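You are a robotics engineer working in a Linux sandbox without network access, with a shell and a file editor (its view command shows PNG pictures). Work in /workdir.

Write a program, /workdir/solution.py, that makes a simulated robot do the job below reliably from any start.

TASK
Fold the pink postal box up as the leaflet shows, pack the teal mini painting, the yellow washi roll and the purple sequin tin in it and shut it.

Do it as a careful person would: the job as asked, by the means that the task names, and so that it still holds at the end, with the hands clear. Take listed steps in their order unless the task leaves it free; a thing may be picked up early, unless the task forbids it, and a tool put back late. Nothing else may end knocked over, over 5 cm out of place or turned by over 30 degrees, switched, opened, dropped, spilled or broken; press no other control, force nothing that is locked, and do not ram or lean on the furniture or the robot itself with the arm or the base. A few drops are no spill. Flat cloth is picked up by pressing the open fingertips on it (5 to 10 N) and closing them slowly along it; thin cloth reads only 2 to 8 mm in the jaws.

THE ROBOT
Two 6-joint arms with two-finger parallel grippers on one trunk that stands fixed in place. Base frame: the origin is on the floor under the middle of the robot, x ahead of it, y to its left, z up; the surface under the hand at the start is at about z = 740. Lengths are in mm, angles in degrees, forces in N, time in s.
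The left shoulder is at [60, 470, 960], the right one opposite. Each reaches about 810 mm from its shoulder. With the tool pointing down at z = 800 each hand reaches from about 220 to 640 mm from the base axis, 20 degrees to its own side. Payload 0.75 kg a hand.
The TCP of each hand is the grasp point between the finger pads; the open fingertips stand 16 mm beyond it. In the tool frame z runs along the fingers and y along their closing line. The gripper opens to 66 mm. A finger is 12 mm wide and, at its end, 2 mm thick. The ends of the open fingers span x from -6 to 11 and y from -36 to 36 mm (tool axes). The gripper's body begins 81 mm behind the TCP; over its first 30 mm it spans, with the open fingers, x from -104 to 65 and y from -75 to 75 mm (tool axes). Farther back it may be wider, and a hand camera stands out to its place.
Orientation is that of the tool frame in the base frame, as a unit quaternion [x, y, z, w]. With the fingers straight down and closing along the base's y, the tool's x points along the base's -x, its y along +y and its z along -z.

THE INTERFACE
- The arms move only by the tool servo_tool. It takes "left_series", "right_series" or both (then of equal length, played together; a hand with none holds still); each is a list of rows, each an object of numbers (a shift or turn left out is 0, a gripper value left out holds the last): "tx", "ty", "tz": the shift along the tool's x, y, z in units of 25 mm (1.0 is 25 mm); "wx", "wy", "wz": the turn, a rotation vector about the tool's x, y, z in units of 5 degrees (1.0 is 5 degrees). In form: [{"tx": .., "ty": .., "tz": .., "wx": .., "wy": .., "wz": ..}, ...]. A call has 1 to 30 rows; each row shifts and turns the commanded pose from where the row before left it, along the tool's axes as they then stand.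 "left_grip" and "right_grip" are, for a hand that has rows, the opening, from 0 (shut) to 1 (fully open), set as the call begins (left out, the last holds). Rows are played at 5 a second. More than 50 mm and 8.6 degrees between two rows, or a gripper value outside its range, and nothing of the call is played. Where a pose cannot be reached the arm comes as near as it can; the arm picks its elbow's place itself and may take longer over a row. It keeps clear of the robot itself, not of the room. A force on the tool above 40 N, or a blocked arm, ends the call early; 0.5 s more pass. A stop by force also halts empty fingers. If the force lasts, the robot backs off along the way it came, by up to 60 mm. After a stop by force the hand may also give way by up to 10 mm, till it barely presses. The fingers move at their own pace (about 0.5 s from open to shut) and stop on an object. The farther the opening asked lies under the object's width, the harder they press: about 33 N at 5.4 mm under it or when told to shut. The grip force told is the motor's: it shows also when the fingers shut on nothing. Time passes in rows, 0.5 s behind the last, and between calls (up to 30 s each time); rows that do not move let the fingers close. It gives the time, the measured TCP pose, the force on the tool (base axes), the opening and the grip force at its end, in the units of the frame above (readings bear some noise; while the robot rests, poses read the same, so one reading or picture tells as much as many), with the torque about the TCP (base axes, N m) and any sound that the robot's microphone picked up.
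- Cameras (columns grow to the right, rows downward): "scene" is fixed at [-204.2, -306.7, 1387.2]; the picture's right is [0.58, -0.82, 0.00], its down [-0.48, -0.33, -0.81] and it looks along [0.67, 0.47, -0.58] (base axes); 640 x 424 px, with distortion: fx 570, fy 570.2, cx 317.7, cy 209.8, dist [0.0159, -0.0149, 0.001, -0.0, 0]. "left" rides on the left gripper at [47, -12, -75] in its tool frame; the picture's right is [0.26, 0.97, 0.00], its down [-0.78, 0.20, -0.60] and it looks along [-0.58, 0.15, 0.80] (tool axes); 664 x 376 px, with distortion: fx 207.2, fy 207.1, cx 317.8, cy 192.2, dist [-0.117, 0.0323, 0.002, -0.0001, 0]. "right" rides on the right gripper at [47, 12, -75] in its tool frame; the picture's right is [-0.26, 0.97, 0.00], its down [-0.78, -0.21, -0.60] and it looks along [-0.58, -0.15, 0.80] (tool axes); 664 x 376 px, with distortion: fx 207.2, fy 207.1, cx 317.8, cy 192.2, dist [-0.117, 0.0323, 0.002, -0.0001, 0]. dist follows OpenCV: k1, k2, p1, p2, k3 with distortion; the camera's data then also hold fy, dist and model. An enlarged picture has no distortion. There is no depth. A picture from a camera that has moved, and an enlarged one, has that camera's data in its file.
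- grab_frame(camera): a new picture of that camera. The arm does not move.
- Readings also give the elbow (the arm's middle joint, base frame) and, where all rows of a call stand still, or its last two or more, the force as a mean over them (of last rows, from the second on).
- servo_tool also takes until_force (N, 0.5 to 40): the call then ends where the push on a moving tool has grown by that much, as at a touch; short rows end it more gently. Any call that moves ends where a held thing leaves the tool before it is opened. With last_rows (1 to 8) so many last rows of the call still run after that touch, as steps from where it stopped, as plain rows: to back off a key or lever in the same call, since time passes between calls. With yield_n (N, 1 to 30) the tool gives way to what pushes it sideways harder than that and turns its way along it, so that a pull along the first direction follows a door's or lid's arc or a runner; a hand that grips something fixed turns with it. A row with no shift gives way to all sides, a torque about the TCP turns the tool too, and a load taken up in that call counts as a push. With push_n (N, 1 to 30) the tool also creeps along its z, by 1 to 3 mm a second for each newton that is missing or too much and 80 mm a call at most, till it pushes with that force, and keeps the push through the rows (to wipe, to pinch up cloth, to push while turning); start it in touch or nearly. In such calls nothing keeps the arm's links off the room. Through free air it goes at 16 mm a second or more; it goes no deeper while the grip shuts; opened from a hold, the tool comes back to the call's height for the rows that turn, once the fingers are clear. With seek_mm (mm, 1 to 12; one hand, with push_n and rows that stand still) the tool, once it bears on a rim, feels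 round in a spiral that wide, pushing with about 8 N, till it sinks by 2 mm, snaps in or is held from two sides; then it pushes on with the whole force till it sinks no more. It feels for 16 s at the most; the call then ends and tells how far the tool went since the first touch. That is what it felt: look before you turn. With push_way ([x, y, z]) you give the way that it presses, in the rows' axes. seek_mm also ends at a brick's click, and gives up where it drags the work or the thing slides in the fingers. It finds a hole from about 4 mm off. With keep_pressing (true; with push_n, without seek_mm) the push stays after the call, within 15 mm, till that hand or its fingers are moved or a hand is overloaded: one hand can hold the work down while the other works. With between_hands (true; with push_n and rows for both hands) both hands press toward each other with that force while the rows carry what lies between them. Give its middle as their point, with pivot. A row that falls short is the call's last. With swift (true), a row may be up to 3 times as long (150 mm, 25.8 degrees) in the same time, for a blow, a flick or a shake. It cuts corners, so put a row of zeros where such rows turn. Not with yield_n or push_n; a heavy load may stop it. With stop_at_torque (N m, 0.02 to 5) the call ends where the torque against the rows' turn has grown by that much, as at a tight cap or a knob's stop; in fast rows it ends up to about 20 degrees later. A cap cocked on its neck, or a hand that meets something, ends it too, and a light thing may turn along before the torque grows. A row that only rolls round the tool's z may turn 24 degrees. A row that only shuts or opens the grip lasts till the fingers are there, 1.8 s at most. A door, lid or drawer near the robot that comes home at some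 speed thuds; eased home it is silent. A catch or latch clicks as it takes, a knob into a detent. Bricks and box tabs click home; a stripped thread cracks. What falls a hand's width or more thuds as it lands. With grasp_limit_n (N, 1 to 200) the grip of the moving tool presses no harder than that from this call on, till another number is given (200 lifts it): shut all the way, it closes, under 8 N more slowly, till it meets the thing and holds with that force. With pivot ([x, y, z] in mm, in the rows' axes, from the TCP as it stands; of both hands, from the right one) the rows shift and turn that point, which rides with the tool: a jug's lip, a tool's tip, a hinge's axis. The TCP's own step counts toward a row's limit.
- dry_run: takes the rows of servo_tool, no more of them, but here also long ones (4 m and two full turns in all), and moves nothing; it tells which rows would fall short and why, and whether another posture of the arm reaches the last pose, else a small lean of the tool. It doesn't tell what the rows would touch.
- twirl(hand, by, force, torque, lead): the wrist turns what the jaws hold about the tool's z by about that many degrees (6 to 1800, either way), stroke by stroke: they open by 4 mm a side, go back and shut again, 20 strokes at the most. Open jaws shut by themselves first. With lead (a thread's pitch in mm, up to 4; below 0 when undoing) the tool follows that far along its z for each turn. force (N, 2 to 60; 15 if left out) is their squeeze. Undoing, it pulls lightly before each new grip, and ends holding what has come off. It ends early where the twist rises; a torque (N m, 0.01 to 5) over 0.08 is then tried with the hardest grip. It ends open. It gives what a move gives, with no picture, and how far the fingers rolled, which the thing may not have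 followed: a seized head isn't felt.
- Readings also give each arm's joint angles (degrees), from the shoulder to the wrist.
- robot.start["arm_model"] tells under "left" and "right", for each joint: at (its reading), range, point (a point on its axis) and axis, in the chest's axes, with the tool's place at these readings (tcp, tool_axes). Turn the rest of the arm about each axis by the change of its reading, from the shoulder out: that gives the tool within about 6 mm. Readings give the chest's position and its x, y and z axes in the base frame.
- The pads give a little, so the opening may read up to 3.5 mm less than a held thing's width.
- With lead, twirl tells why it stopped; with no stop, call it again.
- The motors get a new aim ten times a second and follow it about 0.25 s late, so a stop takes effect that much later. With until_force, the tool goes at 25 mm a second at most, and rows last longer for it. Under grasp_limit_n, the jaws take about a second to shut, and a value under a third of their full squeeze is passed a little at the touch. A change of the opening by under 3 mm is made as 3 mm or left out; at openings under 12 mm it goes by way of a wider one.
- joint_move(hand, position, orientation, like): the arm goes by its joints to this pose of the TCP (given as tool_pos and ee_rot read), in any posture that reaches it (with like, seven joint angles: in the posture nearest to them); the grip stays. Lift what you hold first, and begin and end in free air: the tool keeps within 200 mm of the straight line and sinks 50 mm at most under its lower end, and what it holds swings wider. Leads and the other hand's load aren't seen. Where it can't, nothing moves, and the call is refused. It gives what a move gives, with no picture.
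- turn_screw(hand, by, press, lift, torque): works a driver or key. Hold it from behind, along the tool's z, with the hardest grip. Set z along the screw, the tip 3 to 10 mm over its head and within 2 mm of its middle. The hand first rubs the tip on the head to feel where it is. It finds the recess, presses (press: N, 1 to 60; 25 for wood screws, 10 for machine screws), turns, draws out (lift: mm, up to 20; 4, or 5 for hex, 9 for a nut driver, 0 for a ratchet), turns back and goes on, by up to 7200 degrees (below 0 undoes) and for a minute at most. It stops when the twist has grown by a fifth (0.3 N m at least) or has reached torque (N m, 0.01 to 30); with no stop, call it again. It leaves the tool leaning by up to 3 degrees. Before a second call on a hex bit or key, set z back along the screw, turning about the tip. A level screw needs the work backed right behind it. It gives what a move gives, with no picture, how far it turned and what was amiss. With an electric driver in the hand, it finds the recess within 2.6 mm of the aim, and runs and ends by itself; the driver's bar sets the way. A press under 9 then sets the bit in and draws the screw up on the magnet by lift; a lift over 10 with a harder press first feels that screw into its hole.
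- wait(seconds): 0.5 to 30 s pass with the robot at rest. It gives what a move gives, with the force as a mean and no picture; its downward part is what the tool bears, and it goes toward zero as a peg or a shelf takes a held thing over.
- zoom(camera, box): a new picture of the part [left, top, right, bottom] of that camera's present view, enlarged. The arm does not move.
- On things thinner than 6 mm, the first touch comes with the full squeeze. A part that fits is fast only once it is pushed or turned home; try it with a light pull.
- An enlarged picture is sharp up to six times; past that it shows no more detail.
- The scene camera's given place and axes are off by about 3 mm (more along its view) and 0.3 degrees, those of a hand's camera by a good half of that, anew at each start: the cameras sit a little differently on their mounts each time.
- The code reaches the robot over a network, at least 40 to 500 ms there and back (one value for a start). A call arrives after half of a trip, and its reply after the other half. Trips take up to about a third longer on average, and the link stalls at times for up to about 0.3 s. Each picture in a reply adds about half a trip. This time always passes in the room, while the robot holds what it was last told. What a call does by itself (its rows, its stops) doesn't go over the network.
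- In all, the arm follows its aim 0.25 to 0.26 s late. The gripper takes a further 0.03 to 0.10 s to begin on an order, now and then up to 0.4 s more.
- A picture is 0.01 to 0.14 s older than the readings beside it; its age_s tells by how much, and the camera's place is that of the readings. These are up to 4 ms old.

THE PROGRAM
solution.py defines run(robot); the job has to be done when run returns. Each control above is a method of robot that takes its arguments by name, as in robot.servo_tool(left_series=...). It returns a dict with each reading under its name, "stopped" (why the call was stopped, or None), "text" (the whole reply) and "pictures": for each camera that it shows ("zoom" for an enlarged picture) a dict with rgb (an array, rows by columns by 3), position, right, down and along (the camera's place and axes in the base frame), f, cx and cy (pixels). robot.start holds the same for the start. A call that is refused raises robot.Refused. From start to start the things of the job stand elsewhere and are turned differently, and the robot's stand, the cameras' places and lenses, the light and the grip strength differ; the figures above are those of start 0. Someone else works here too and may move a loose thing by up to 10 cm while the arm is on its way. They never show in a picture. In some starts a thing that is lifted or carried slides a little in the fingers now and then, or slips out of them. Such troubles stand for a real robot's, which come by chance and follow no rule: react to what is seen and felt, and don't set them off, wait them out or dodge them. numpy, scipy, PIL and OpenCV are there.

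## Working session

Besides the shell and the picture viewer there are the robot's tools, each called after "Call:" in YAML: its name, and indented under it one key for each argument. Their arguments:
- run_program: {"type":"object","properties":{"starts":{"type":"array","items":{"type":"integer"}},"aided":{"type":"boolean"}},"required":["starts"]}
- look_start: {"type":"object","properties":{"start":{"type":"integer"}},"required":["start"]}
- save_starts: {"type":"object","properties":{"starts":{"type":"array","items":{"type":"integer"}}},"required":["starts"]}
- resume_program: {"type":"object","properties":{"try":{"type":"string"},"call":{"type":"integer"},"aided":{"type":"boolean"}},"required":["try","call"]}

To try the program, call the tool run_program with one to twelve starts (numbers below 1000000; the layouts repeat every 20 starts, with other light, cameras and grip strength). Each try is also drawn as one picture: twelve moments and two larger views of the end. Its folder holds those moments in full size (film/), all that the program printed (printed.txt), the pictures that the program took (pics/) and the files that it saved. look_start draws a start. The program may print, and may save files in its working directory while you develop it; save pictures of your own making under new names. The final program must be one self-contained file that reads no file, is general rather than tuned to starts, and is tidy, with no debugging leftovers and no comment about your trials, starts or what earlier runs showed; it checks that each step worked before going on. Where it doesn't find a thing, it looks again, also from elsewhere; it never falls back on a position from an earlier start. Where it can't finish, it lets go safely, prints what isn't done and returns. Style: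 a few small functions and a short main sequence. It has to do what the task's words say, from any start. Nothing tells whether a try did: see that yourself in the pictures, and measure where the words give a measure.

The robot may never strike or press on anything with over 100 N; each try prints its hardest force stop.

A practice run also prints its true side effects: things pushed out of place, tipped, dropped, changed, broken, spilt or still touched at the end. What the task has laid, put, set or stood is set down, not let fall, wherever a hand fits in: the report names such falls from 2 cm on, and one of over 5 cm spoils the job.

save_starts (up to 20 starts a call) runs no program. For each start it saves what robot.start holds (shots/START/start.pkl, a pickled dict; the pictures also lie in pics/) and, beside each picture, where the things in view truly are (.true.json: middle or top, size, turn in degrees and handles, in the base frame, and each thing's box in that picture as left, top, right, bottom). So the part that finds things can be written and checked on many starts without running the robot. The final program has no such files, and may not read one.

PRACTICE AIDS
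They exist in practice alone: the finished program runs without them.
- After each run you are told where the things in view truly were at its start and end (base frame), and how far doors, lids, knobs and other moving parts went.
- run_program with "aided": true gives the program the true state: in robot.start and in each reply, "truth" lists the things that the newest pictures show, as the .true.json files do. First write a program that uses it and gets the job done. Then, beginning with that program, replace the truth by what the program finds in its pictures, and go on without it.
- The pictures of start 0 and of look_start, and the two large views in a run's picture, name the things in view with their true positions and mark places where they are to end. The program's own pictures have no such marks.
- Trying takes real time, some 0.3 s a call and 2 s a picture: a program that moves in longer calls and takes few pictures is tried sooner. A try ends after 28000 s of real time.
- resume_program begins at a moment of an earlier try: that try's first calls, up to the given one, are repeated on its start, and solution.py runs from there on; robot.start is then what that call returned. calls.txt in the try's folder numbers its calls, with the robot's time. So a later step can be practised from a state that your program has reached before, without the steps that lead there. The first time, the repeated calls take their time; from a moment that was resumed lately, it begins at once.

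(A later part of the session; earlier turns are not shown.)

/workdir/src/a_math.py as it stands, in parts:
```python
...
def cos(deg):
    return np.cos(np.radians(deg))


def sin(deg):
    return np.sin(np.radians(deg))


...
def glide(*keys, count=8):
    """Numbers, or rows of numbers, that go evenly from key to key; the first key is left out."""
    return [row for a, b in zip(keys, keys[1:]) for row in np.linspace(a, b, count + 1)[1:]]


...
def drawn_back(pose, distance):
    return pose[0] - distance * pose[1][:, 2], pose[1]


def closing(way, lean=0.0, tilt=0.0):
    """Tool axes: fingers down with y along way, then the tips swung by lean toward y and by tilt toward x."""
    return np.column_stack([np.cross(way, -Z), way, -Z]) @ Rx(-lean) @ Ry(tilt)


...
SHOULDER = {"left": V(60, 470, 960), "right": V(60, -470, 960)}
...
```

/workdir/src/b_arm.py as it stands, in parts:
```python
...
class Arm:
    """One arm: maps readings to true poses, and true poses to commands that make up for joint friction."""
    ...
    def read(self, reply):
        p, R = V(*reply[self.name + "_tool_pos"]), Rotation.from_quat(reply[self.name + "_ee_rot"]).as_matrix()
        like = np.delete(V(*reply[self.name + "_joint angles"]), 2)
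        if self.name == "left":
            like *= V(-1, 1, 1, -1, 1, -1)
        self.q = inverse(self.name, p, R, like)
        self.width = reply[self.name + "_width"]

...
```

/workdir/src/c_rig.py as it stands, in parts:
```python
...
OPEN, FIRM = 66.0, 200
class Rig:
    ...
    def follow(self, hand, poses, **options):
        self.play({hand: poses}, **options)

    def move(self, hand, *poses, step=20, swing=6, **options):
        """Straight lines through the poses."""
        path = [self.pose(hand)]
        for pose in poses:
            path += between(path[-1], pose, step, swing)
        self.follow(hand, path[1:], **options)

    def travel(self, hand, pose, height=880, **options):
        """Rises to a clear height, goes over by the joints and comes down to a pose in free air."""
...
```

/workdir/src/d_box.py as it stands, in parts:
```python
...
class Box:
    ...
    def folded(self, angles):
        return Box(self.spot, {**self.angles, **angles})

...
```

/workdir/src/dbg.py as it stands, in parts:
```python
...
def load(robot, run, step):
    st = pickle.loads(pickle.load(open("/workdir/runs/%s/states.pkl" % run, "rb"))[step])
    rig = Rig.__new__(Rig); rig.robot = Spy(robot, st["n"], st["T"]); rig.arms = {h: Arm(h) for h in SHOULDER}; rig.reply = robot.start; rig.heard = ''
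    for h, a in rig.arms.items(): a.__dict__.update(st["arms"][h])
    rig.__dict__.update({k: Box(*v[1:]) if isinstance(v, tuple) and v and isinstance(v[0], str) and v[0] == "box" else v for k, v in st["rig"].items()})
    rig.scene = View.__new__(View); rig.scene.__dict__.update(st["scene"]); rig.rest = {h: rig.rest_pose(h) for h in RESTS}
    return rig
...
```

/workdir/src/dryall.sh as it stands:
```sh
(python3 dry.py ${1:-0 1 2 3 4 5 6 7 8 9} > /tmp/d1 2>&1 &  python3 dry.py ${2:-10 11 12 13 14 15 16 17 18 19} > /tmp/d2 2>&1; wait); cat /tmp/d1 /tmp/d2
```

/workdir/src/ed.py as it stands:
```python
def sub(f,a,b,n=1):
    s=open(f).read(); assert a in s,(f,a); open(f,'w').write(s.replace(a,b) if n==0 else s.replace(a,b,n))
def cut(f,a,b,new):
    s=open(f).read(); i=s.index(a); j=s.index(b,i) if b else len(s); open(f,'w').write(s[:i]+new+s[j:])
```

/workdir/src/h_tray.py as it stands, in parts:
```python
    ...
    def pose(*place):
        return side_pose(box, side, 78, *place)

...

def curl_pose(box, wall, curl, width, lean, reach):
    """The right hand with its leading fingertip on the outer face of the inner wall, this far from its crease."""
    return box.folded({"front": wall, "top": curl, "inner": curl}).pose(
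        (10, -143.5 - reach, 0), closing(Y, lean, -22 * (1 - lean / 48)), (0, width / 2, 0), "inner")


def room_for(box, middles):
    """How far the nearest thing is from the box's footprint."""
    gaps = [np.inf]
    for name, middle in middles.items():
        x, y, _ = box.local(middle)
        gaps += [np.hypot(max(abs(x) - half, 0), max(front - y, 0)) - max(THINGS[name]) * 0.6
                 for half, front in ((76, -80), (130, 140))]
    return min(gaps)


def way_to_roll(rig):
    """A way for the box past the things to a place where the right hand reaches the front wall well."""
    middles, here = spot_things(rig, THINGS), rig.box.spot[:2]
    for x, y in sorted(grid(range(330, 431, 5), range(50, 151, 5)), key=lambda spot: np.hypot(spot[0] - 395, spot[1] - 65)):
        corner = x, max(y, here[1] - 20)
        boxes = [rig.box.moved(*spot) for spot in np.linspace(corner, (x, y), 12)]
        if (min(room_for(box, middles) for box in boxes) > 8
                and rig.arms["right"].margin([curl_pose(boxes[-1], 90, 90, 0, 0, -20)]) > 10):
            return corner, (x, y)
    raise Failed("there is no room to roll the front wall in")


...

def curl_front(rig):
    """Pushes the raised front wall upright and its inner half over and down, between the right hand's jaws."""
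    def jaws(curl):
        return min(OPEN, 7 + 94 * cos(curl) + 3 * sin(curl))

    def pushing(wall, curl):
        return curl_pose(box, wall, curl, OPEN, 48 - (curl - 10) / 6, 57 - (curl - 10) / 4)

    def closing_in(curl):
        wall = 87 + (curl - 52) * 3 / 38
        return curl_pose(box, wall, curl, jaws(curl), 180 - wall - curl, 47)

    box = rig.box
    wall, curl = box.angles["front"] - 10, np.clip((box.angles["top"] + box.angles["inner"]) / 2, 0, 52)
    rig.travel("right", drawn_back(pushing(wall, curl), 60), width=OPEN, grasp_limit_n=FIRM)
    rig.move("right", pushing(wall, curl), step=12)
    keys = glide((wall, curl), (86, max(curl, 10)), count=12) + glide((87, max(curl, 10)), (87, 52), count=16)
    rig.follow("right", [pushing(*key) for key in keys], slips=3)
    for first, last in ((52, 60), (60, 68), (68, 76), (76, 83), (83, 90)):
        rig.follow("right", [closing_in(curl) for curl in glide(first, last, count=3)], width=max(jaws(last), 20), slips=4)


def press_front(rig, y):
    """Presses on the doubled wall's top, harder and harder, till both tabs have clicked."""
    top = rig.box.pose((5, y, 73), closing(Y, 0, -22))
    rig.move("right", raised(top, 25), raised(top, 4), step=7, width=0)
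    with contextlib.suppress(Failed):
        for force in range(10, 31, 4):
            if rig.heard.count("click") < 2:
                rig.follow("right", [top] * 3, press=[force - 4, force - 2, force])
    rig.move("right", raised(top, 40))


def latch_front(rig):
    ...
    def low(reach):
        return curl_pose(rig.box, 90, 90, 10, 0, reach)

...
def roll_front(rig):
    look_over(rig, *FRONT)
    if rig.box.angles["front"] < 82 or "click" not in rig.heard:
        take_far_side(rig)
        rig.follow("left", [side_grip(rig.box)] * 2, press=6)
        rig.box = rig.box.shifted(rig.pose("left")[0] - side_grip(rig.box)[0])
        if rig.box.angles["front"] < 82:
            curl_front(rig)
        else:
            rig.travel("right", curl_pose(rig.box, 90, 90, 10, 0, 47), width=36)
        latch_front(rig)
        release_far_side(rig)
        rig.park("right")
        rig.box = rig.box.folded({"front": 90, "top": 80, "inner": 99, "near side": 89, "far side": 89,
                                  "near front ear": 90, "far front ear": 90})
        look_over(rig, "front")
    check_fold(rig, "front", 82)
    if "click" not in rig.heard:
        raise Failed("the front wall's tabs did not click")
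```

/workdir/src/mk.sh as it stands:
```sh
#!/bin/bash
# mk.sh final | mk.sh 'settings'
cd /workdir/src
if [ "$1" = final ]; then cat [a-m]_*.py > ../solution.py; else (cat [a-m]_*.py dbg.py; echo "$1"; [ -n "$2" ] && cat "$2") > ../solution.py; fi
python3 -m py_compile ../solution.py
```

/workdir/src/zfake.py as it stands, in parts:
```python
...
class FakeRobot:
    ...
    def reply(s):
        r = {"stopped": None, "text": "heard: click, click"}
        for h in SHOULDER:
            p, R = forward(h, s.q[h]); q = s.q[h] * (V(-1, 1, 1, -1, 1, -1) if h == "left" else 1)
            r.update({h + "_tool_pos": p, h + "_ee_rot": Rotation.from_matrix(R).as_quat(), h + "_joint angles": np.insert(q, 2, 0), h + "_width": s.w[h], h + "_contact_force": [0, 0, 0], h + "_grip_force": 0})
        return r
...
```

```bash
cd /workdir/src && cat e_see.py f_cal.py g_things.py dbg.py
```

```text
# ---------------------------------------------------------------- pictures

def colour_maps(rgb):
    """Per-pixel measures: 'card' (1 on pink, -1 on all else, 0 on the robot), 'rose' and a mask for each thing."""
    r, g, b = cv2.GaussianBlur(rgb.astype(np.float32), (0, 0), 0.7).transpose(2, 0, 1) + 4
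    red, blue, total = np.log(r / g), np.log(b / g), r + g + b
    pink = (red + blue > 0.12) & (red > 0.08) & (blue < red) & (blue > -0.15) & (r - g > 12)
    dark = cv2.morphologyEx(((total < 200) & ~pink).astype(np.uint8), cv2.MORPH_OPEN, np.ones((6, 6)))
    robot = cv2.dilate(dark, np.ones((3, 3))) > 0
    maps = {"card": np.where(robot, 0, 2.0 * pink - 1), "rose": np.where(robot, np.nan, r + b - 2 * g),
            "teal mini painting": (red < -0.3) & (np.abs(blue) < 0.25) & (g - r > 12),
            "yellow washi roll": (blue < -0.5) & (red > -0.1) & (red < -0.45 * blue) & (g - b > 20),
            "purple sequin tin": (blue > 0.27) & (red > 0.1) & (blue > red) & (b - g > 14)}
    return {name: values.astype(np.float32) for name, values in maps.items()}


class View:
    """A picture with its camera's pose."""

    def __init__(self, data):
        self.rgb, self.maps = data["rgb"], colour_maps(data["rgb"])
        self.place = V(*data["position"])
        self.axes = np.column_stack([data["right"], data["down"], data["along"]])
        self.focal, self.centre = V(data["f"], data.get("fy") or data["f"]), V(data["cx"], data["cy"])
        self.dist = np.zeros(5) if data.get("dist") is None else V(*data["dist"])

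    def at(self, place, axes):
        """The same picture with another pose of the camera."""
        other = copy.copy(self)
        other.place, other.axes = place, axes
        return other

    def nudged(self, x):
        return self.at(self.place + x[:3], turn(x[3:6]) @ self.axes)

    def project(self, points):
        """Pixels of points; NaN for points far outside the field of view."""
        d = (np.asarray(points, float) - self.place) @ self.axes
        depth = np.where(np.linalg.norm(d, axis=-1) < 2.6 * d[..., 2], d[..., 2], np.nan)
        x, y = d[..., 0] / depth, d[..., 1] / depth
        k1, k2, p1, p2, k3 = self.dist
        r2 = x * x + y * y
        gain = 1 + r2 * (k1 + r2 * (k2 + r2 * k3))
        return self.centre + self.focal * np.stack([x * gain + 2 * p1 * x * y + p2 * (r2 + 2 * x * x),
                                                    y * gain + p1 * (r2 + 2 * y * y) + 2 * p2 * x * y], -1)

    def rays(self, pixels):
        flat = cv2.undistortPoints(((pixels - self.centre) / self.focal)[:, None], np.eye(3), self.dist)[:, 0]
        return np.column_stack([flat, np.ones(len(flat))]) @ self.axes.T

    def blocked(self, rays, balls):
        offsets = balls[:, :3] - self.place
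        along = rays @ offsets.T / np.linalg.norm(rays, axis=1)[:, None]
        return np.any((along > 0) & (np.sum(offsets ** 2, axis=1) - along ** 2 < balls[:, 3] ** 2), axis=1)

    def without(self, balls):
        """Marks what is not pink behind these balls as unknown."""
        rows, columns = self.rgb.shape[:2]
        hidden = self.blocked(self.rays(grid(range(2, rows, 4), range(2, columns, 4))[:, ::-1]), balls)
        hidden = cv2.resize(hidden.reshape(len(range(2, rows, 4)), -1).astype(np.uint8), (columns, rows)) > 0
        self.maps["card"][hidden & (self.maps["card"] < 0)] = 0
        return self

    def sample(self, name, pixels):
        """A map's values at these pixels; NaN outside the picture."""
        flat = np.nan_to_num(pixels.reshape(-1, 2), nan=-99).astype(np.float32)
        grid = np.vstack([flat, np.zeros((512 - len(flat) % 512, 2), np.float32)]).reshape(-1, 512, 2)
        values = cv2.remap(self.maps[name], grid[..., 0], grid[..., 1], cv2.INTER_LINEAR, borderValue=np.nan)
        return values.ravel()[:len(flat)].reshape(pixels.shape[:-1])


def grid(*ranges):
    return np.stack(np.meshgrid(*ranges, indexing="ij"), -1).reshape(-1, len(ranges)).astype(float)


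# ---------------------------------------------------------- seeing the box

def free_rim(view, box):
    """Which rim points have no card behind or before them."""
    return ~box.meets(view.place, box.rim(view.place, 6 * RIM_OUT) - view.place)


def rim_edges(view, box, reach):
    """Finds the box's outline within reach pixels of where it should be: (rim numbers, pixels, pixel normals)."""
    here = view.project(box.rim(view.place))
    along = view.project(box.rim(view.place, np.cross(Z, RIM_OUT))) - here
    normal = along[:, ::-1] * V(1, -1) / np.linalg.norm(along, axis=1)[:, None]
    normal *= np.sign(np.sum(normal * (view.project(box.rim(view.place, RIM_OUT)) - here), axis=1))[:, None]
    steps = np.arange(-reach - 2, reach + 2.1, 0.5)
    profile = view.sample("rose", here[:, None] + steps[None, :, None] * normal[:, None])
    fall = np.nan_to_num(profile[:, :-4] - profile[:, 4:])
    peak, row = fall[:, 1:-1].argmax(axis=1) + 1, np.arange(len(here))
    a, b, c = fall[row, peak - 1], fall[row, peak], fall[row, peak + 1]
    found = here + (steps[peak + 2] + 0.25 * (a - c) / np.minimum(a - 2 * b + c, -1e-3))[:, None] * normal
    good = (free_rim(view, box) & (b > 8) & (a > 0) & (c > 0) & (view.sample("card", found - 3 * normal) > 0.5)
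            & (view.sample("card", found + 5 * normal) < -0.5))
    return row[good], found[good], normal[good]


def fit_rim(model, x, spread, noise, reaches=(14, 8, 5, 4, 3, 3)):
    """Fits x, where model(x) gives views and a box, to the box's outline; returns x and its covariance."""
    def misfit(x):
        views, box = model(x)
        return np.nan_to_num(np.concatenate([np.sum((view.project(box.rim(view.place)[rows]) - found) * normal, axis=1)
                                             for view, (rows, found, normal) in zip(views, edges)]))

    for reach in reaches:
        views, box = model(x)
        edges = [rim_edges(view, box, reach) for view in views]
        errors, change = misfit(x), np.zeros(len(x))
        slopes = np.column_stack([(misfit(x + 0.01 * step) - errors) / 0.01 for step in np.eye(len(x))])
        for _ in range(10):
            weighted = slopes.T / (1 + ((errors + slopes @ change) / max(0.6, reach / 6)) ** 2) / noise ** 2
            covariance = np.linalg.inv(weighted @ slopes + np.diag(spread ** -2.0))
            change = -covariance @ (weighted @ errors + x / spread ** 2)
        x = x + change
    if len(errors) < 40 or np.mean(np.abs(misfit(x)) < 0.7 + noise) < 0.65:
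        raise Failed("the box was not found in the pictures")
    return x, covariance


def match_silhouette(views, box, loose):
    """Shifts the box and swings its loose panels till it covers as much pink, and as little else, as it can."""
    pixels = [grid(range(4, view.rgb.shape[1], 9), range(4, view.rgb.shape[0], 9)) for view in views]
    sights = [(view.place, view.rays(p), np.nan_to_num(view.sample("card", p))) for view, p in zip(views, pixels)]
    units = np.diag([1, 1, 0.2] + [0.6] * len(loose))

    def changed(x):
        x = units @ x
        return Box(box.spot + x[:3], {**box.angles, **{name: box.angles[name] + d for name, d in zip(loose, x[3:])}})

    def score(x):
        guess = changed(x)
        return sum(card[guess.meets(eye, rays)].sum() for eye, rays, card in sights) - 0.1 * np.abs(x).sum()

    starts = [V(0, 0, 0, *[(angle - box.angles[name]) / 0.6 for name in loose]) for angle in (0, 52, 90)]
    best = max([np.zeros(len(units))] + starts, key=score)
    for sizes in ((10, 25, 50, 90), (8, 20, 45), (5, 14), (3, 8)):
        for way in np.eye(len(units)):
            best = max([best] + [best + sign * size * way for size in sizes for sign in (1, -1)], key=score)
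    return changed(best)


def fit_box(views, box, loose):
    """The box as a scene view and hand views show it; panels that are not loose are near their expected angles."""
    box = match_silhouette(views, box, loose)
    folds = [10 if name in loose else 0.1 if name == "floor" else 1.5 for name in PANELS]
    doubt = [V(1, 1, 1, 0.03, 0.03, 0.03)] + [V(2, 2, 2, 0.4, 0.4, 0.4)] * (len(views) - 1)

    def model(x):
        shift, swing, *nudges = np.split(x, [3, *range(3 + len(PANELS), len(x), 6)])
        return ([view.nudged(nudge) for view, nudge in zip(views, nudges)],
                Box(box.spot + shift, {name: box.angles[name] + d for name, d in zip(PANELS, swing)}))

    spread = np.concatenate([V(10, 10, 4), folds, *doubt])
    return model(fit_rim(model, np.zeros(len(spread)), spread, 1.5)[0])[1]


def look(rig, *loose):
    """Brings the box's place and its folds up to date from all cameras."""
    around = rig.box.rim(rig.scene.place)[::8, None] + grid((-30, 30), (-30, 30), (0, 30))
    rig.box = fit_box([rig.close_up(around.reshape(-1, 3)), rig.view("left"), rig.view("right")], rig.box, loose)


def look_over(rig, *loose):
    """Looks at the box with the left hand's camera above it."""
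    point = (0, 340, 230) if rig.box.angles["back"] > 10 else (0, 170, 150)
    rig.travel("left", rig.box.pose(point, closing(X)), BOARD_Z + point[2] - 30)
    look(rig, *loose)


# ------------------------------------------------------------- calibration

SURVEY = {"left": [(-70, 200, 110, -90, 10, -10), (20, 150, 80, -20, 15, -80), (30, 40, 80, -30, 20, -20),
                   (-40, -60, 90, -90, 35, -60), (-100, -60, 80, -80, 20, 30), (-110, 60, 100, -120, 30, -100),
                   (-60, 60, 130, -70, 0, 50), (0, -100, 90, -70, 30, 0), (-30, 230, 80, -90, 30, -120)],
          "right": [(-70, -220, 110, 90, 15, 0), (10, -230, 80, 60, 30, 80), (-100, -150, 90, 90, 25, -20),
                    (-30, -150, 90, 90, 45, 120), (-40, -130, 110, 50, 25, 50), (-110, -200, 70, 110, 30, 60),
                    (20, -190, 100, 30, 35, 130), (-30, -80, 80, 80, 35, 10), (-100, 20, 90, 90, 40, 70)]}


def blank_in(view):
    """The flat blank as one view shows it."""
    flat = grid(range(-140, 141, 14), range(-210, 321, 14), [BOARD_Z + CARD])
    spots = grid(range(200, 700, 10), range(-250, 600, 10), [0])
    pink = np.nansum(view.sample("card", view.project(spots[:, None] + flat[panel_at(flat) >= 0])), axis=1)
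    rough = match_silhouette([view], Box(spots[pink.argmax()]), ()).spot
    return Box(rough + fit_rim(lambda x: ([view], Box(rough + x)), np.zeros(3), V(30, 30, 10), 0.7, (6, 4, 3))[0])


def camera_fix(view, blank):
    """The shift and turn that put a hand camera where the blank's rim shows it to be, and their covariance."""
    inside, outside = (blank.rim(view.place, gap * RIM_OUT)[free_rim(view, blank)] for gap in (-8, 8))

    def score(x):
        guess = view.nudged(x)
        return np.sum((view.sample("card", guess.project(inside)) > 0) & (view.sample("card", guess.project(outside)) < 0))

    start = max((np.r_[0, 0, 0, view.axes @ spin] for spin in grid(range(-8, 9), range(-8, 9), (-4, 0, 4))), key=score)
    return fit_rim(lambda x: ([view.nudged(x)], blank), start, V(30, 30, 30, 10, 10, 10), 0.5)


def find_box(rig):
    """Finds the flat blank and fits the scene camera's pose to it."""
    for hand in rig.arms:
        rig.swing(hand, rig.rest[hand])
    rig.scene_error = np.zeros(6)
    scene = rig.view("scene")
    blank = blank_in(scene)
    close = rig.close_up(blank.at(grid((-150, 150), (-220, 330), [0])))
    rig.scene_error = fit_rim(lambda x: ([scene.nudged(x), close.nudged(x)], blank), np.zeros(6),
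                              V(3, 3, 3, 0.3, 0.3, 0.3), 1.0, (4, 3))[0]
    rig.box = rig.home = blank


def calibrate(rig, hand):
    """Looks at the blank from several postures and works out where the hand truly is."""
    arm, sightings = rig.arms[hand], []
    for x, y, z, heading, tilt, spin in SURVEY[hand]:
        tip, R = rig.box.at((x, y, z)), pointing(heading, tilt, spin)
        nearer = unit((SHOULDER[hand] - tip) * V(1, 1, 0))
        poses = [(np.maximum(tip, (310, -np.inf, 0)) + distance * nearer, R) for distance in range(0, 120, 10)]
        for pose in [p for p in poses if arm.margin([p]) > 14 and arm.joints_for(p)[4] > 15][:1]:
            rig.travel(hand, pose, 0, width=OPEN)
            told = rig.picture(hand)
            with contextlib.suppress(Failed):
                fix, covariance = camera_fix(arm.true_view(told), rig.box)
                sightings.append((arm.q, told, arm.true_view(told).nudged(fix), covariance))
                if len(sightings) == 2:
                    arm.calibrate(sightings)
    if len(sightings) < 5 or arm.calibrate(sightings) > 3:
        arm.error = ERROR_MEAN.copy()
        raise Failed("the %s hand's pictures of the blank do not agree" % hand)
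    rig.park(hand, 950)


def get_bearings(rig):
    find_box(rig)
    for hand in rig.arms:
        calibrate(rig, hand)


# ------------------------------------------------------- seeing the things

# Width between the jaws and length of each thing; those with equal measures are round.
THINGS = {"teal mini painting": (50, 70), "yellow washi roll": (42, 42), "purple sequin tin": (39, 39)}
THING_HEIGHT = 16.0


def is_round(name):
    return len(set(THINGS[name])) == 1


def coloured_corners(name, place):
    """The corners of the coloured part of a thing whose middle and yaw are place; of the painting, its face."""
    corners = (V(*[(cos(a), sin(a), z) for a, z in grid(range(0, 360, 15), (-1, 1))]) if is_round(name)
               else grid((-0.97, 0.97), (-0.97, 0.97), [1]))
    return corners * V(*THINGS[name], THING_HEIGHT) / 2 @ Rz(place[3]).T + place[:3]


def spot_thing(rig, views, name):
    """A thing's rough middle on the table, or None."""
    xs, ys = range(190, 720, 3), range(int(rig.home.spot[1]) - 570, int(rig.home.spot[1]) + 420, 3)
    ground = grid(xs, ys, [BOARD_Z + 12])
    top = np.max([np.nan_to_num(view.sample(name, view.project(ground))) for view in views], axis=0).reshape(len(xs), -1)
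    score = cv2.GaussianBlur(top, (0, 0), 6) - 2 * cv2.GaussianBlur(top, (0, 0), 22)
    return V(*ground[score.argmax(), :2], BOARD_Z + THING_HEIGHT / 2) if score.max() > 0.13 else None


def spot_things(rig, names):
    """The things' rough middles; the hands look about for those that the scene camera does not show."""
    views, lookouts = [rig.view("scene")], [("right", 300, -150), ("right", 400, -60), ("right", 270, -300),
                                            ("left", 280, 200), ("left", 380, 60), ("left", 330, 400)]
    while True:
        middles = {name: spot_thing(rig, views, name) for name in names}
        missing = [name for name in names if middles[name] is None]
        if not missing:
            return middles
        if not lookouts:
            raise Failed("the %s was not found" % missing[0])
        hand, x, y = lookouts.pop(0)
        rig.travel(hand, (V(x, y, 1000), closing(Y)), 1000, width=OPEN)
        views.append(rig.view(hand))
        rig.park(hand)


def fit_thing(view, name, middle):
    """A thing's middle and yaw, from the extent of its colour in all directions of a close view."""
    ways = V(*[(cos(a), sin(a)) for a in range(0, 360, 10)]).T
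    mask = cv2.morphologyEx(view.maps[name].astype(np.uint8), cv2.MORPH_CLOSE, np.ones((9, 9)))
    count, labels, stats, centres = cv2.connectedComponentsWithStats(cv2.morphologyEx(mask, cv2.MORPH_OPEN, np.ones((3, 3))))
    rays = view.rays(np.nan_to_num(centres))
    reach = (middle[2] - view.place[2]) / rays[:, 2]
    spots = view.place + reach[:, None] * rays
    near = (np.linalg.norm(spots - middle, axis=1) < 70) & (np.arange(count) > 0)
    areas = near * stats[:, cv2.CC_STAT_AREA] * (reach / view.focal[0]) ** 2
    if areas.max() < 500:
        raise Failed("the %s is not where it was" % name)
    extent = (np.argwhere(labels == areas.argmax())[:, ::-1] @ ways).max(axis=0) + 0.5

    def misfit(place):
        outline = (view.project(coloured_corners(name, place)) @ ways).max(axis=0)
        return np.nan_to_num(np.r_[outline - extent, [(place[2] - middle[2]) / 4] * 8], nan=99)

    fits = [least_squares(misfit, V(*spots[areas.argmax()], yaw), loss="soft_l1") for yaw in (0, 45, 90, 135)]
    return min(fits, key=lambda fit: fit.cost).x


# ======================================================== development hooks
import pickle, json, os, time, signal, sys, traceback
np.set_printoptions(precision=1, suppress=True, linewidth=200)
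T0 = time.time(); FROM = None; UNTIL = 99; TRIES = 2; VERBOSE = False
def watchdog():
    def stop(*a): raise SystemExit("watchdog: 60 s of computing without a call")
    try: signal.signal(signal.SIGVTALRM, stop); signal.setitimer(signal.ITIMER_VIRTUAL, 60)
    except ValueError: pass
TRUE_NAME = {"near side": "left side", "far side": "right side", "near front ear": "left front ear", "far front ear": "right front ear", "near back ear": "left back ear",
             "far back ear": "right back ear", "front": "front wall", "top": "wall top", "inner": "inner wall", "back": "back wall", "lid": "lid", "flap": "lid flap",
             "near wing": "left lid wing", "far wing": "right lid wing"}
SHORT = dict(zip(TRUE_NAME, "Sn Sf efn eff ebn ebf F T I B L fl wn wf".split()))
LOG = []
def log(*a, show=False):
    line = " ".join(map(str, a)); LOG.append(line)
    if show or VERBOSE: print(line)
class Spy:
    def __init__(s, robot, n=0, T=None):
        s.r = robot; s.n = n; s.T = T or {}; s.start = robot.start; s.Refused = robot.Refused; s.see(robot.start); s.last = {}
    def see(s, r):
        t = r.get("truth") or []; s.fresh = set()
        for t in (t if isinstance(t, list) else t.get("things", [])):
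            k = t["name"].replace("pink postal box", "").strip() or "box"; s.T[k] = t; s.fresh.add(k)
        if "lid" in s.fresh and "back wall" not in s.fresh and "back wall" in s.T and s.T["box"]["tilt"] < 3:
            d = np.array(s.T["lid"]["pivot"]) - s.T["box"]["centre"]; s.T["back wall"]["now"] = np.degrees(np.arctan2(d[2], np.hypot(*d[:2]) - 66.5)); s.fresh.add("back wall")
    def changes(s):
        if "box" not in s.T: return ""
        b = s.T["box"]; now = {"box": V(*b["centre"], b["yaw"], b["tilt"])}
        now.update({SHORT[k]: V(s.T[t]["now"]) for k, t in TRUE_NAME.items() if t in s.fresh})
        now.update({n.split()[-1]: V(*s.T[n]["centre"], s.T[n]["yaw"], s.T[n]["tilt"]) for n in THINGS if n in s.fresh})
        out = {k: v for k, v in now.items() if k not in s.last or np.abs(v - s.last[k]).max() > 1.9}; s.last.update(out)
        return " ".join("%s=%s" % (k, ",".join("%.0f" % a for a in v)) for k, v in out.items())
    def __getattr__(s, name):
        def call(**kw):
            s.n += 1
            if time.time() - T0 > 3300 or s.n > 2500: raise SystemExit("watchdog: too long")
            watchdog()
            r = getattr(s.r, name)(**kw); s.see(r)
            if name in ("grab_frame", "zoom"): return r
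            f = [f for f in traceback.extract_stack()[:-1] if f.name not in ("play", "follow", "move", "grip", "wait", "swing", "bend", "release", "take", "travel", "hold_down", "park")][-1]
            hands = [h for h in SHOULDER if h + "_series" in kw]; extra = ""
            for h in hands:
                extra += " %s w%.1f f%s" % (h[0].upper(), r[h + "_width"], ",".join("%.0f" % a for a in r[h + "_contact_force"]))
                if h in AIM:
                    a = copy.copy(s.rig.arms[h]); a.read(r); e = a.true_pose()[0] - AIM[h][0]
                    if 3 < np.abs(e).max() and len(kw[h + "_series"]) < 30: extra += " e" + ",".join("%.0f" % a for a in e)
            heard = [l for l in r["text"].split("\n") if l.startswith("heard")]
            log("[%d] %s:%d%s | %s" % (s.n, f.name, f.lineno, extra, s.changes()), *heard, *([r["stopped"][:70]] if r["stopped"] else []))
            return r
        return call
AIM = {}
_play = Rig.play
def play(self, paths, *a, **k):
    AIM.update({h: p[-1] for h, p in paths.items()}); return _play(self, paths, *a, **k)
Rig.play = play
def true_box(rig):
    sp = rig.robot; T = sp.T
    angles = {k: T[t]["now"] for k, t in TRUE_NAME.items() if t in T}
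    if T["box"]["tilt"] > 8: angles["floor"] = T["box"]["tilt"]
    def res(x):
        b = Box(x, angles); r = list(b.at((0, 0, 1.5), "floor")[:2] - T["box"]["centre"][:2]) + [x[2] - T["box"]["yaw"]]
        for k, t in TRUE_NAME.items():
            if t in sp.fresh and k in ("front", "top", "inner", "lid", "flap", "near side", "far side"):
                r += list(b.at((*PANELS[k][1], 1.5), k)[:2] - T[t]["pivot"][:2])
        return r
    x = least_squares(res, V(*T["box"]["centre"][:2], T["box"]["yaw"])).x
    if "true0" not in rig.__dict__: rig.true0 = x
    return Box((*to_own(rig, V(*x[:2], 0))[:2], x[2] + rig.home.spot[2] - rig.true0[2]), angles)
def to_own(rig, p): return rig.home.at(Box(rig.true0).local(V(*p)))
LOOKS = []
def thin(v):
    v = copy.copy(v); v.hidden = np.packbits(v.maps["card"] == 0); v.maps = None; v.rgb = cv2.imencode(".png", v.rgb)[1]; return v.__dict__
_fit_box = fit_box
def fit_box(views, box, loose):
    rig = RIG[0]; true = true_box(rig) if "box" in rig.robot.T else None
    LOOKS.append(dict(n=rig.robot.n, views=[thin(v) for v in views], box=(box.spot, box.angles), loose=loose, true=true and (true.spot, true.angles), fresh=rig.robot.fresh))
    got = _fit_box(views, box, loose)
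    if true: log("[%d]   LOOK" % rig.robot.n, got.spot, "err", got.spot - true.spot, " ".join("%s=%.0f(%+.0f)" % (SHORT.get(k, k), a, a - true.angles[k]) for k, a in got.angles.items() if k in loose or abs(a - true.angles[k]) > 5))
    else: log("[%d]   LOOK" % rig.robot.n, got.spot, " ".join("%s=%.0f" % (SHORT.get(k, k), got.angles[k]) for k in loose))
    return got
_fit_thing = fit_thing
def fit_thing(view, name, middle):
    views = [view]
    rig = RIG[0]; t = rig.robot.T.get(name); true = t and V(*to_own(rig, t["centre"]), t["yaw"])
    LOOKS.append(dict(n=rig.robot.n, views=[thin(v) for v in views], name=name, middle=middle, true=true))
    got = _fit_thing(view, name, middle)
    log("[%d]   THING" % rig.robot.n, name, got, *([] if not t else ["err", got[:3] - true[:3], round((got[3] - true[3] + 90) % 180 - 90)])); return got
_spot = spot_things
def spot_things(rig, names):
    got = _spot(rig, names); T = rig.robot.T
    log("[%d]   SPOT" % rig.robot.n, *("%s %s%s" % (n.split()[-1], m[:2], " err %s" % (m - to_own(rig, T[n]["centre"]))[:2] if n in T else "") for n, m in got.items())); return got
_cal = Arm.calibrate
def cal(self, s):
    r = _cal(self, s)
    if len(s) > 2: log("   CAL", self.name, len(s), "%.2f" % r, self.error[:6], self.error[18:21])
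    return r
Arm.calibrate = cal
STATES = {}; RIG = [None]
def state_of(rig):
    pack_ = lambda v: ("box", v.spot, v.angles) if isinstance(v, Box) else v
    return pickle.dumps({"arms": {h: dict(a.__dict__) for h, a in rig.arms.items()}, "n": rig.robot.n, "T": rig.robot.T, "scene": dict(rig.scene.__dict__, maps=None, rgb=rig.scene.rgb[..., :0]),
          "rig": {k: pack_(v) for k, v in rig.__dict__.items() if k not in ("arms", "robot", "reply", "scene")}})
def load(robot, run, step):
    st = pickle.loads(pickle.load(open("/workdir/runs/%s/states.pkl" % run, "rb"))[step])
    rig = Rig.__new__(Rig); rig.robot = Spy(robot, st["n"], st["T"]); rig.arms = {h: Arm(h) for h in SHOULDER}; rig.reply = robot.start; rig.heard = ''
    for h, a in rig.arms.items(): a.__dict__.update(st["arms"][h])
    rig.__dict__.update({k: Box(*v[1:]) if isinstance(v, tuple) and v and isinstance(v[0], str) and v[0] == "box" else v for k, v in st["rig"].items()})
    rig.scene = View.__new__(View); rig.scene.__dict__.update(st["scene"]); rig.rest = {h: rig.rest_pose(h) for h in RESTS}
    return rig
SNAPS = []
def snap(rig, label="", hand=None, r=150):
    v = rig.picture(hand or "scene") if hand or not rig.box else rig.close_up(rig.box.at(grid((-r, r), (-r, r), (0, 120))))
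    im = np.ascontiguousarray(v.rgb[..., ::-1]); cv2.putText(im, "%d %s" % (rig.robot.n, label), (5, 22), 0, .7, (0, 255, 255), 2)
    SNAPS.append(cv2.resize(im, (480, 317), interpolation=cv2.INTER_AREA)); n = 3 if len(SNAPS) <= 9 else 4
    ims = SNAPS + [SNAPS[0] * 0] * (-len(SNAPS) % n)
    cv2.imwrite("sheet.png", np.vstack([np.hstack(ims[i:i + n]) for i in range(0, len(ims), n)]))
def run(robot):
    rig = RIG[0] = load(robot, *FROM) if FROM else Rig(Spy(robot)); rig.robot.rig = rig; marks = []
    try:
        for k, (step, *details) in enumerate(STEPS):
            if FROM and k < FROM[1]: continue
            STATES[k] = state_of(rig); marks.append("%d:%d" % (k, rig.robot.n))
            if k >= UNTIL: break
            log("STEP", k, step.__name__, *details, "call", rig.robot.n, "clock", rig.reply["clock"])
            for i in range(TRIES):
                try: step(rig, *details); break
                except (Failed, robot.Refused) as e:
                    f = [f for f in traceback.extract_tb(e.__traceback__) if f.name not in ("play", "follow", "move", "grip", "check_stop", "check_width", "run")]
                    log("FAILED [%d] step" % rig.robot.n, k, *details, "/".join("%s:%d" % (x.name, x.lineno) for x in f), str(e)[:110], show=True); snap(rig, step.__name__); snap(rig, "", "left"); snap(rig, "", "right")
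                    if i + 1 < TRIES: let_go(rig)
            else: break
            if k == 0 and "box" in rig.robot.T: true_box(rig)
        else: let_go(rig); snap(rig, "end", r=110); log("DONE", show=True)
    except Exception: print("".join(l[:200] for l in traceback.format_exc().splitlines(True)[-9:] if "^^^" not in l))
    finally:
        pickle.dump(STATES, open("states.pkl", "wb")); pickle.dump(LOOKS, open("looks.pkl", "wb")); open("log.txt", "w").write("\n".join(LOG) + "\n")
        print("steps", *marks, "END call", rig.robot.n, "real %.0f s" % (time.time() - T0))
```

```bash
cd /workdir/src && NOITEM=1 ./lg 080_start2 10 70; echo; NOITEM=1 ./lg 080_start9 10 70
```

```text
STEP 10 roll_front call 208 clock 501.9
[213]   LOOK [396.6  67.1  -0.3] err [-0.3  0.6 -0.2] F=43(-0) T=2(+1) I=-1(-2)
[214] take_far_side:1005 L w32.0 f-15,8,1
[215] take_far_side:1005 L w32.0 f4,-2,5
[216] take_far_side:1005 L w32.0 f-15,9,4
[217] take_far_side:1005 L w2.0 f-13,8,4
[218] roll_front:1151 L w2.0 f13,-5,13 e2,1,-3 | box=397,67,749,0,0 Sf=88
[219] curl_front:1104 R w66.0 f3,-1,6
[220] curl_front:1105 R w66.0 f-9,-4,6
[221] curl_front:1107 R w66.0 f-2,-4,7 e4,-2,4 | efn=97 eff=90 F=90 T=66 I=27
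[222] curl_front:1109 R w56.0 f0,1,0 e4,-1,6 | T=60 I=50 STOP 3 held
[223] curl_front:1109 L w2.0 f13,-5,12 e1,1,-3 R w55.6 f-5,-10,6 e3,-1,5 | efn=95
[224] curl_front:1109 R w45.2 f-10,-14,7 e3,0,5 | T=62 I=68
[225] curl_front:1109 R w31.2 f-4,-5,1 e3,0,5 | Sn=87 efn=92 I=90 STOP 3 held
[226] curl_front:1109 L w2.0 f1,-2,9 e2,2,-3 R w31.6 f-4,-8,10 e3,0,5
[227] curl_front:1109 R w22.0 f-9,-15,7 e3,3,5 | box=398,70,749,-1,0 efn=90 I=102
[228] curl_front:1109 R w19.6 f-8,-15,4 e1,3,4 | I=108
[229] latch_front:1129 R w32.4 f2,5,6
[230] latch_front:1130 R w8.0 f1,0,-9 e-2,0,-7 | box=396,68,750,-1,1 I=117
[231] latch_front:1137 R w13.6 f3,7,-9 e-3,1,-9 | T=58
[232] latch_front:1138 R w8.8 f1,5,20 e-4,0,-2 | T=61
[233] latch_front:1137 R w13.2 f7,15,-9 e-4,2,-8 | Sn=91 T=56
[234] latch_front:1138 R w8.8 f2,5,23 | T=63
[235] latch_front:1140 R w13.6 f0,2,8 e-4,0,-5 | T=60
[236] latch_front:1141 R w24.8 f-10,-16,2 | T=57
[237] latch_front:1142 R w24.4 f1,-0,-8 e-3,-2,-11 | Sn=88 efn=86 eff=86 F=52 T=34 I=72
[238] press_front:1115 R w0.0 f2,4,6 | F=49 T=37 I=80
[239] press_front:1119 R w0.0 f5,8,20 e1,2,4 | efn=88 eff=88
[240] press_front:1119 R w0.0 f5,6,23 e1,2,4
[241] press_front:1119 R w0.0 f7,8,25 e1,1,4
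[242] press_front:1119 R w0.0 f5,6,31 e1,1,4
[243] press_front:1119 R w0.0 f3,4,3 e1,1,4 |  STOP 3 force
[244] press_front:1120 R w0.0 f0,-1,-7 e-1,-1,-9 | efn=85 eff=86 T=34 I=72
[245] release_far_side:1009 L w2.0 f-3,2,-8 e-1,1,-3
[246] release_far_side:1010 L w20.0 f7,-6,-6 | Sf=84
[247] release_far_side:1011 L w20.0 f16,-9,-6 e-1,1,-6
[248] roll_front:1159 R w0.0 f0,-1,-7 e-1,0,-10
[249] roll_front:1159
[250] roll_front:1159 R w0.0 f2,3,-7
[257]   LOOK [397.9  67.8  -0.1] err [-0.3  0.3 -0.3] F=48(-1) T=80(+46) I=99(+28) eff=90(+6)
FAILED [257] step 10 roll_front:1163/check_fold:849 the front does not stay up

STEP 10 roll_front call 199 clock 498.9
[204]   LOOK [395.1  65.2  -0.4] err [-0.1  0.3 -0. ] F=46(+0) T=-2(-3) I=4(+3)
[205] take_far_side:1005 L w32.0 f-14,8,1
[206] take_far_side:1005 L w32.0 f5,-2,5
[207] take_far_side:1005 L w32.0 f-14,9,3
[208] take_far_side:1005 L w2.0 f-12,6,4
[209] roll_front:1151 L w2.0 f14,-7,12 | Sf=88
[210] curl_front:1104 R w66.0 f3,-0,5
[211] curl_front:1105 R w66.0 f-9,-6,5
[212] curl_front:1107 R w66.0 f-0,1,7 e2,1,4 | Sn=87 efn=93 eff=89 F=88 T=79 I=15
[213] curl_front:1109 R w55.5 f-7,-9,6 | Sn=89 F=90 T=89 I=26
[214] curl_front:1109 R w43.5 f-8,-12,6 e3,1,5 | T=93 I=37
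[215] curl_front:1109 R w32.8 f-2,-2,-0 e2,2,5 | efn=90 T=96 I=53 STOP 3 held
[216] curl_front:1109 L w2.1 f14,-10,10 R w32.9 f-7,-12,5
[217] curl_front:1109 R w22.6 f-7,-11,5 e1,4,4 | I=66
[218] curl_front:1109 R w22.2 f-4,-7,4 e1,9,7
[219] latch_front:1129 R w33.2 f4,9,10 e0,7,10
[220] latch_front:1130 R w8.7 f6,13,-1 | box=394,60,749,1,0 T=70 I=110
[221] latch_front:1137 R w13.4 f5,6,-7 e-2,1,-4
[222] latch_front:1138 R w9.1 f2,9,17 e-4,1,-4 | T=81 I=100 heard: click, click
[223] latch_front:1140 R w12.7 f-2,-2,13 e-4,-1,-4
[224] latch_front:1141 R w23.6 f-2,-2,-4 | Sn=91
[225] latch_front:1142 R w23.6 f9,17,-4 e-1,-1,-4
[226] release_far_side:1009 L w2.0 f-15,8,2 | box=395,64,752,0,1
[227] release_far_side:1010 L w20.0 f-15,9,3 | box=396,63,750,0,0
[228] release_far_side:1011 L w20.0 f14,-9,-5 e-0,1,-8
[229] roll_front:1159 R w23.6 f2,6,-5 e-2,-1,-5
[230] roll_front:1159
[231] roll_front:1159 R w23.6 f2,2,-7
[238]   LOOK [397.5  66.4   0.1] err [0.2 0.7 0.2] F=88(-1)
```

```bash
cd /workdir/src && cat > /tmp/e1.py <<'EOF'
exec(open('ed.py').read())
cut('h_tray.py','def curl_pose(','def room_for(','''def curl_pose(box, wall, top, inner, reach, lean, width=OPEN):
    """The right hand with its leading fingertip on the outer face of the inner wall, this far from its crease."""
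    return box.folded({"front": wall, "top": top, "inner": inner}).pose(
        (10, -143.5 - reach, 0), closing(Y, lean, -22 * (1 - lean / 48)), (0, width / 2, 0), "inner")


''')
sub('h_tray.py','curl_pose(boxes[-1], 90, 90, 0, 0, -20)','curl_pose(boxes[-1], 90, 90, 90, -20, 0, 0)')
cut('h_tray.py','def curl_front(','def press_front(','''def curl_front(rig):
    """Pushes the raised front wall upright and its inner half over and down, between the right hand's jaws.

    The fingertip strokes away from the two creases, so that the outer one is bent fully before the inner one gives.
    """
    def jaws(curl):
        return min(OPEN, 7 + 94 * cos(curl) + 3 * sin(curl))

    def closing_in(curl):
        wall = 87 + (curl - 52) * 3 / 38
        return curl_pose(box, wall, curl, curl, 47, 180 - wall - curl, jaws(curl))

    box = rig.box
    wall, curl = box.angles["front"] - 10, np.clip((box.angles["top"] + box.angles["inner"]) / 2, 0, 52)
    first, least = (wall, curl, curl, 59 - curl / 4, 50 - curl / 6), max(curl, 10)
    keys = first, (86, least, least, 57, 48), (87, max(least, 38), least, 24, 46), (87, 106 - least, least + 10, 38, 40)
    rig.travel("right", drawn_back(curl_pose(box, *first), 60), width=OPEN, grasp_limit_n=FIRM)
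    rig.move("right", curl_pose(box, *first), step=12)
    rig.follow("right", [curl_pose(box, *key) for key in glide(*keys, count=10)], slips=3)
    for first, last in ((57, 60), (60, 68), (68, 76), (76, 83), (83, 90)):
        rig.follow("right", [closing_in(curl) for curl in glide(first, last, count=3)], width=max(jaws(last), 20), slips=4)


''')
sub('h_tray.py','curl_pose(rig.box, 90, 90, 10, 0, reach)','curl_pose(rig.box, 90, 90, 90, reach, 0, 10)')
sub('h_tray.py','curl_pose(rig.box, 90, 90, 10, 0, 47)','curl_pose(rig.box, 90, 90, 90, 47, 0, 10)')
sub('dbg.py','''def run(robot):
    rig = RIG[0]''','''def which(robot):
    import glob
    now = {h: Arm(h) for h in SHOULDER}; best = []
    for a in now.values(): a.read(robot.start)
    for f in sorted(glob.glob("/workdir/runs/*/states.pkl"))[-150:]:
        if f.split("/")[-2] < "077": continue
        for k, st in pickle.load(open(f, "rb")).items():
            st = pickle.loads(st); best.append((round(sum(np.abs(st["arms"][h]["q"] - now[h].q).sum() for h in now) + (abs(st["clock"] - robot.start["clock"]) if "clock" in st else 0.3), 2), f.split("/")[-2], k))
    print("resume", sorted(best)[:2]); return min(best)[1:]
def run(robot):
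    global FROM
    if FROM is None and robot.start["clock"] > 1: FROM = which(robot)
    rig = RIG[0]''')
sub('dbg.py','"n": rig.robot.n, "T"','"n": rig.robot.n, "clock": rig.reply["clock"], "T"')
EOF
python3 /tmp/e1.py && grep -n "curl_pose" *.py | grep -v "^h_tray" ; ./mk.sh 'UNTIL=11; TRIES=1'; for r in 079_start5 079_start9; do grep steps /workdir/runs/$r/printed.txt; done; bash dryall.sh "2 9" "10 11" | tail
```

```text
t1.py:8:for spot in ((395,65),(395,100),(370,100),(370,125),(345,125)): print(spot,a.joints_for(curl_pose(Box((*spot,0)),90,90,0,0,-20)))
steps 0:0 1:40 2:88 3:103 4:115 5:125 6:136 7:146 8:158 9:184 10:196 END call 337 real 728 s
steps 0:0 1:41 2:89 3:104 4:116 5:126 6:137 7:147 8:159 9:186 10:199 END call 346 real 744 s
2 [464. 196.   0.] rest [ 150.  300. 1080.] [ 270. -400. 1080.] ears [426. 235.] roll [395.  65.] Rt t12/-11>329,0 Lt t0/0>378,224 Ly t36/2>329,0 Ly t0/0>390,249 Rp t0/0>329,-20 Lp t0/0>438,223
     fold_back:60 left jump -7 | t 974
9 [360. 220.  -1.] rest [ 340.  540. 1020.] [ 270. -400. 1080.] ears [400. 235.] roll [395.  65.] Rt t0/0>280,-20 Lt t0/0>338,224 Ry t0/0>280,-20 Ly t0/0>350,249 Rp t0/0>280,-20 Lp t0/0>398,223
     fold_back:60 left jump -7 | t 961
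10 [358. 238.   2.] rest [ 270.  490. 1080.] [ 330. -470. 1000.] ears [400. 235.] roll [395. 110.] Rt t0/0>320,0 Lt t0/0>338,224 Ry t0/0>280,-20 Ly t0/0>350,249 Rp t0/0>280,-20 Lp t0/0>398,223
      | t 969
11 [357. 182.   0.] rest [ 270.  490. 1080.] [ 270. -400. 1080.] ears [399. 235.] roll [395.  65.] Rt t0/0>320,-20 Lt t0/0>338,224 Ry t0/0>280,-20 Ly t0/0>350,249 Rp t0/0>280,-20 Lp t0/0>398,223
     fold_back:60 left jump -7 | t 973
```

Call:
resume_program:
  try: "080_start2"
  call: 208
  aided: true

```text
start 2: the program ran to its end; ended at 583 s after 39 calls; force stops 0; side effects: none; picture: runs/081_start2/film.png
truly, at the start (base frame, mm): pink postal box middle [464.0, 196.0, 749.0], turned 0.0 degrees; teal mini painting middle [567.0, -118.0, 756.0], turned -128.0 degrees; pink postal box inside top [464.0, 198.0, 751.0], turned 0.0 degrees; yellow washi roll middle [578.0, 19.0, 756.0], turned -15.0 degrees; purple sequin tin middle [459.0, -77.0, 756.0], turned -126.0 degrees; pink postal box left side middle [357.0, 196.0, 749.0], turned to -0.0 degrees (shut 90.0, open 0.0); pink postal box left back ear middle [357.0, 288.0, 749.0], turned to 0.0 degrees (shut 90.0, open 0.0); parcel project board middle [449.0, 203.0, 744.0], turned -90.0 degrees; pink postal box left front ear middle [358.0, 103.0, 749.0], turned to -0.0 degrees (shut 90.0, open 0.0); pink postal box back wall middle [463.0, 298.0, 749.0], turned to -0.0 degrees (shut 90.0, open 0.0); pink postal box front wall middle [464.0, 94.0, 749.0], turned to -0.0 degrees (shut 90.0, open 0.0); pink postal box inner wall middle [464.0, 18.0, 749.0], turned to 0.0 degrees (shut 90.0, open 0.0); pink postal box wall top middle [464.0, 56.0, 749.0], turned to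 0.0 degrees (shut 90.0, open 0.0); pink postal box left lid wing middle [371.0, 397.0, 749.0], turned to 0.0 degrees (shut 90.0, open 0.0); pink postal box right side middle [570.0, 196.0, 749.0], turned to -0.0 degrees (shut 90.0, open 0.0); pink postal box lid middle [463.0, 394.0, 749.0], turned to -0.0 degrees (shut 90.0, open 0.0)
truly, at the end (base frame, mm): pink postal box middle [398.0, 67.0, 750.0], turned 0.0 degrees; teal mini painting middle [567.0, -118.0, 756.0], turned -128.0 degrees; pink postal box inside top [398.0, 69.0, 751.0], turned 0.0 degrees; yellow washi roll middle [580.0, 19.0, 756.0], turned -16.0 degrees; purple sequin tin middle [459.0, -77.0, 756.0], turned -126.0 degrees; pink postal box lid middle [398.0, 265.0, 749.0], turned to 0.1 degrees (shut 90.0, open 0.0); pink postal box right back ear middle [440.0, 130.0, 785.0], turned to 90.2 degrees (shut 90.0, open 0.0); pink postal box left back ear middle [356.0, 130.0, 784.0], turned to 90.4 degrees (shut 90.0, open 0.0); pink postal box back wall middle [398.0, 169.0, 750.0], turned to -0.1 degrees (shut 90.0, open 0.0); parcel project board middle [449.0, 202.0, 744.0], turned -90.0 degrees; pink postal box left lid wing middle [306.0, 269.0, 750.0], turned to 0.3 degrees (shut 90.0, open 0.0); pink postal box right lid wing middle [490.0, 268.0, 750.0], turned to 0.6 degrees (shut 90.0, open 0.0); pink postal box lid flap middle [398.0, 357.0, 750.0], turned to 0.1 degrees (shut 90.0, open 0.0); pink postal box left side middle [327.0, 67.0, 785.0], turned to 90.9 degrees (shut 90.0, open 0.0); pink postal box right side middle [470.0, 67.0, 785.0], turned to 88.9 degrees (shut 90.0, open 0.0); pink postal box wall top middle [398.0, 4.0, 820.0], turned to 80.4 degrees (shut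 90.0, open 0.0)
truly, parts that move: pink postal box left side turns from 90 (shut) to 0 (open) degrees: -0 at the start, -0.3 to 145.7 on the way, 90.9 at the end; pink postal box left back ear turns from 90 (shut) to 0 (open) degrees: 0 at the start, -21.2 to 159.1 on the way, 90.4 at the end; pink postal box left front ear turns from 90 (shut) to 0 (open) degrees: -0 at the start, -21 to 149.5 on the way, 89.6 at the end; pink postal box back wall turns from 90 (shut) to 0 (open) degrees: -0 at the start, -3 to 0.7 on the way, -0.1 at the end; pink postal box front wall turns from 90 (shut) to 0 (open) degrees: -0 at the start, -2.5 to 90.4 on the way, 89.7 at the end; pink postal box inner wall turns from 90 (shut) to 0 (open) degrees: 0 at the start, 0 to 110.1 on the way, 98.9 at the end; pink postal box wall top turns from 90 (shut) to 0 (open) degrees: 0 at the start, -0.1 to 95 on the way, 80.4 at the end; pink postal box left lid wing turns from 90 (shut) to 0 (open) degrees: 0 at the start, 0 to 0.3 on the way, 0.3 at the end
resume [(np.float64(0.53), '080_start2', 10), (np.float64(3.59), '079_start2', 10)]
steps 10:208 11:247 END call 247 real 541 s
```

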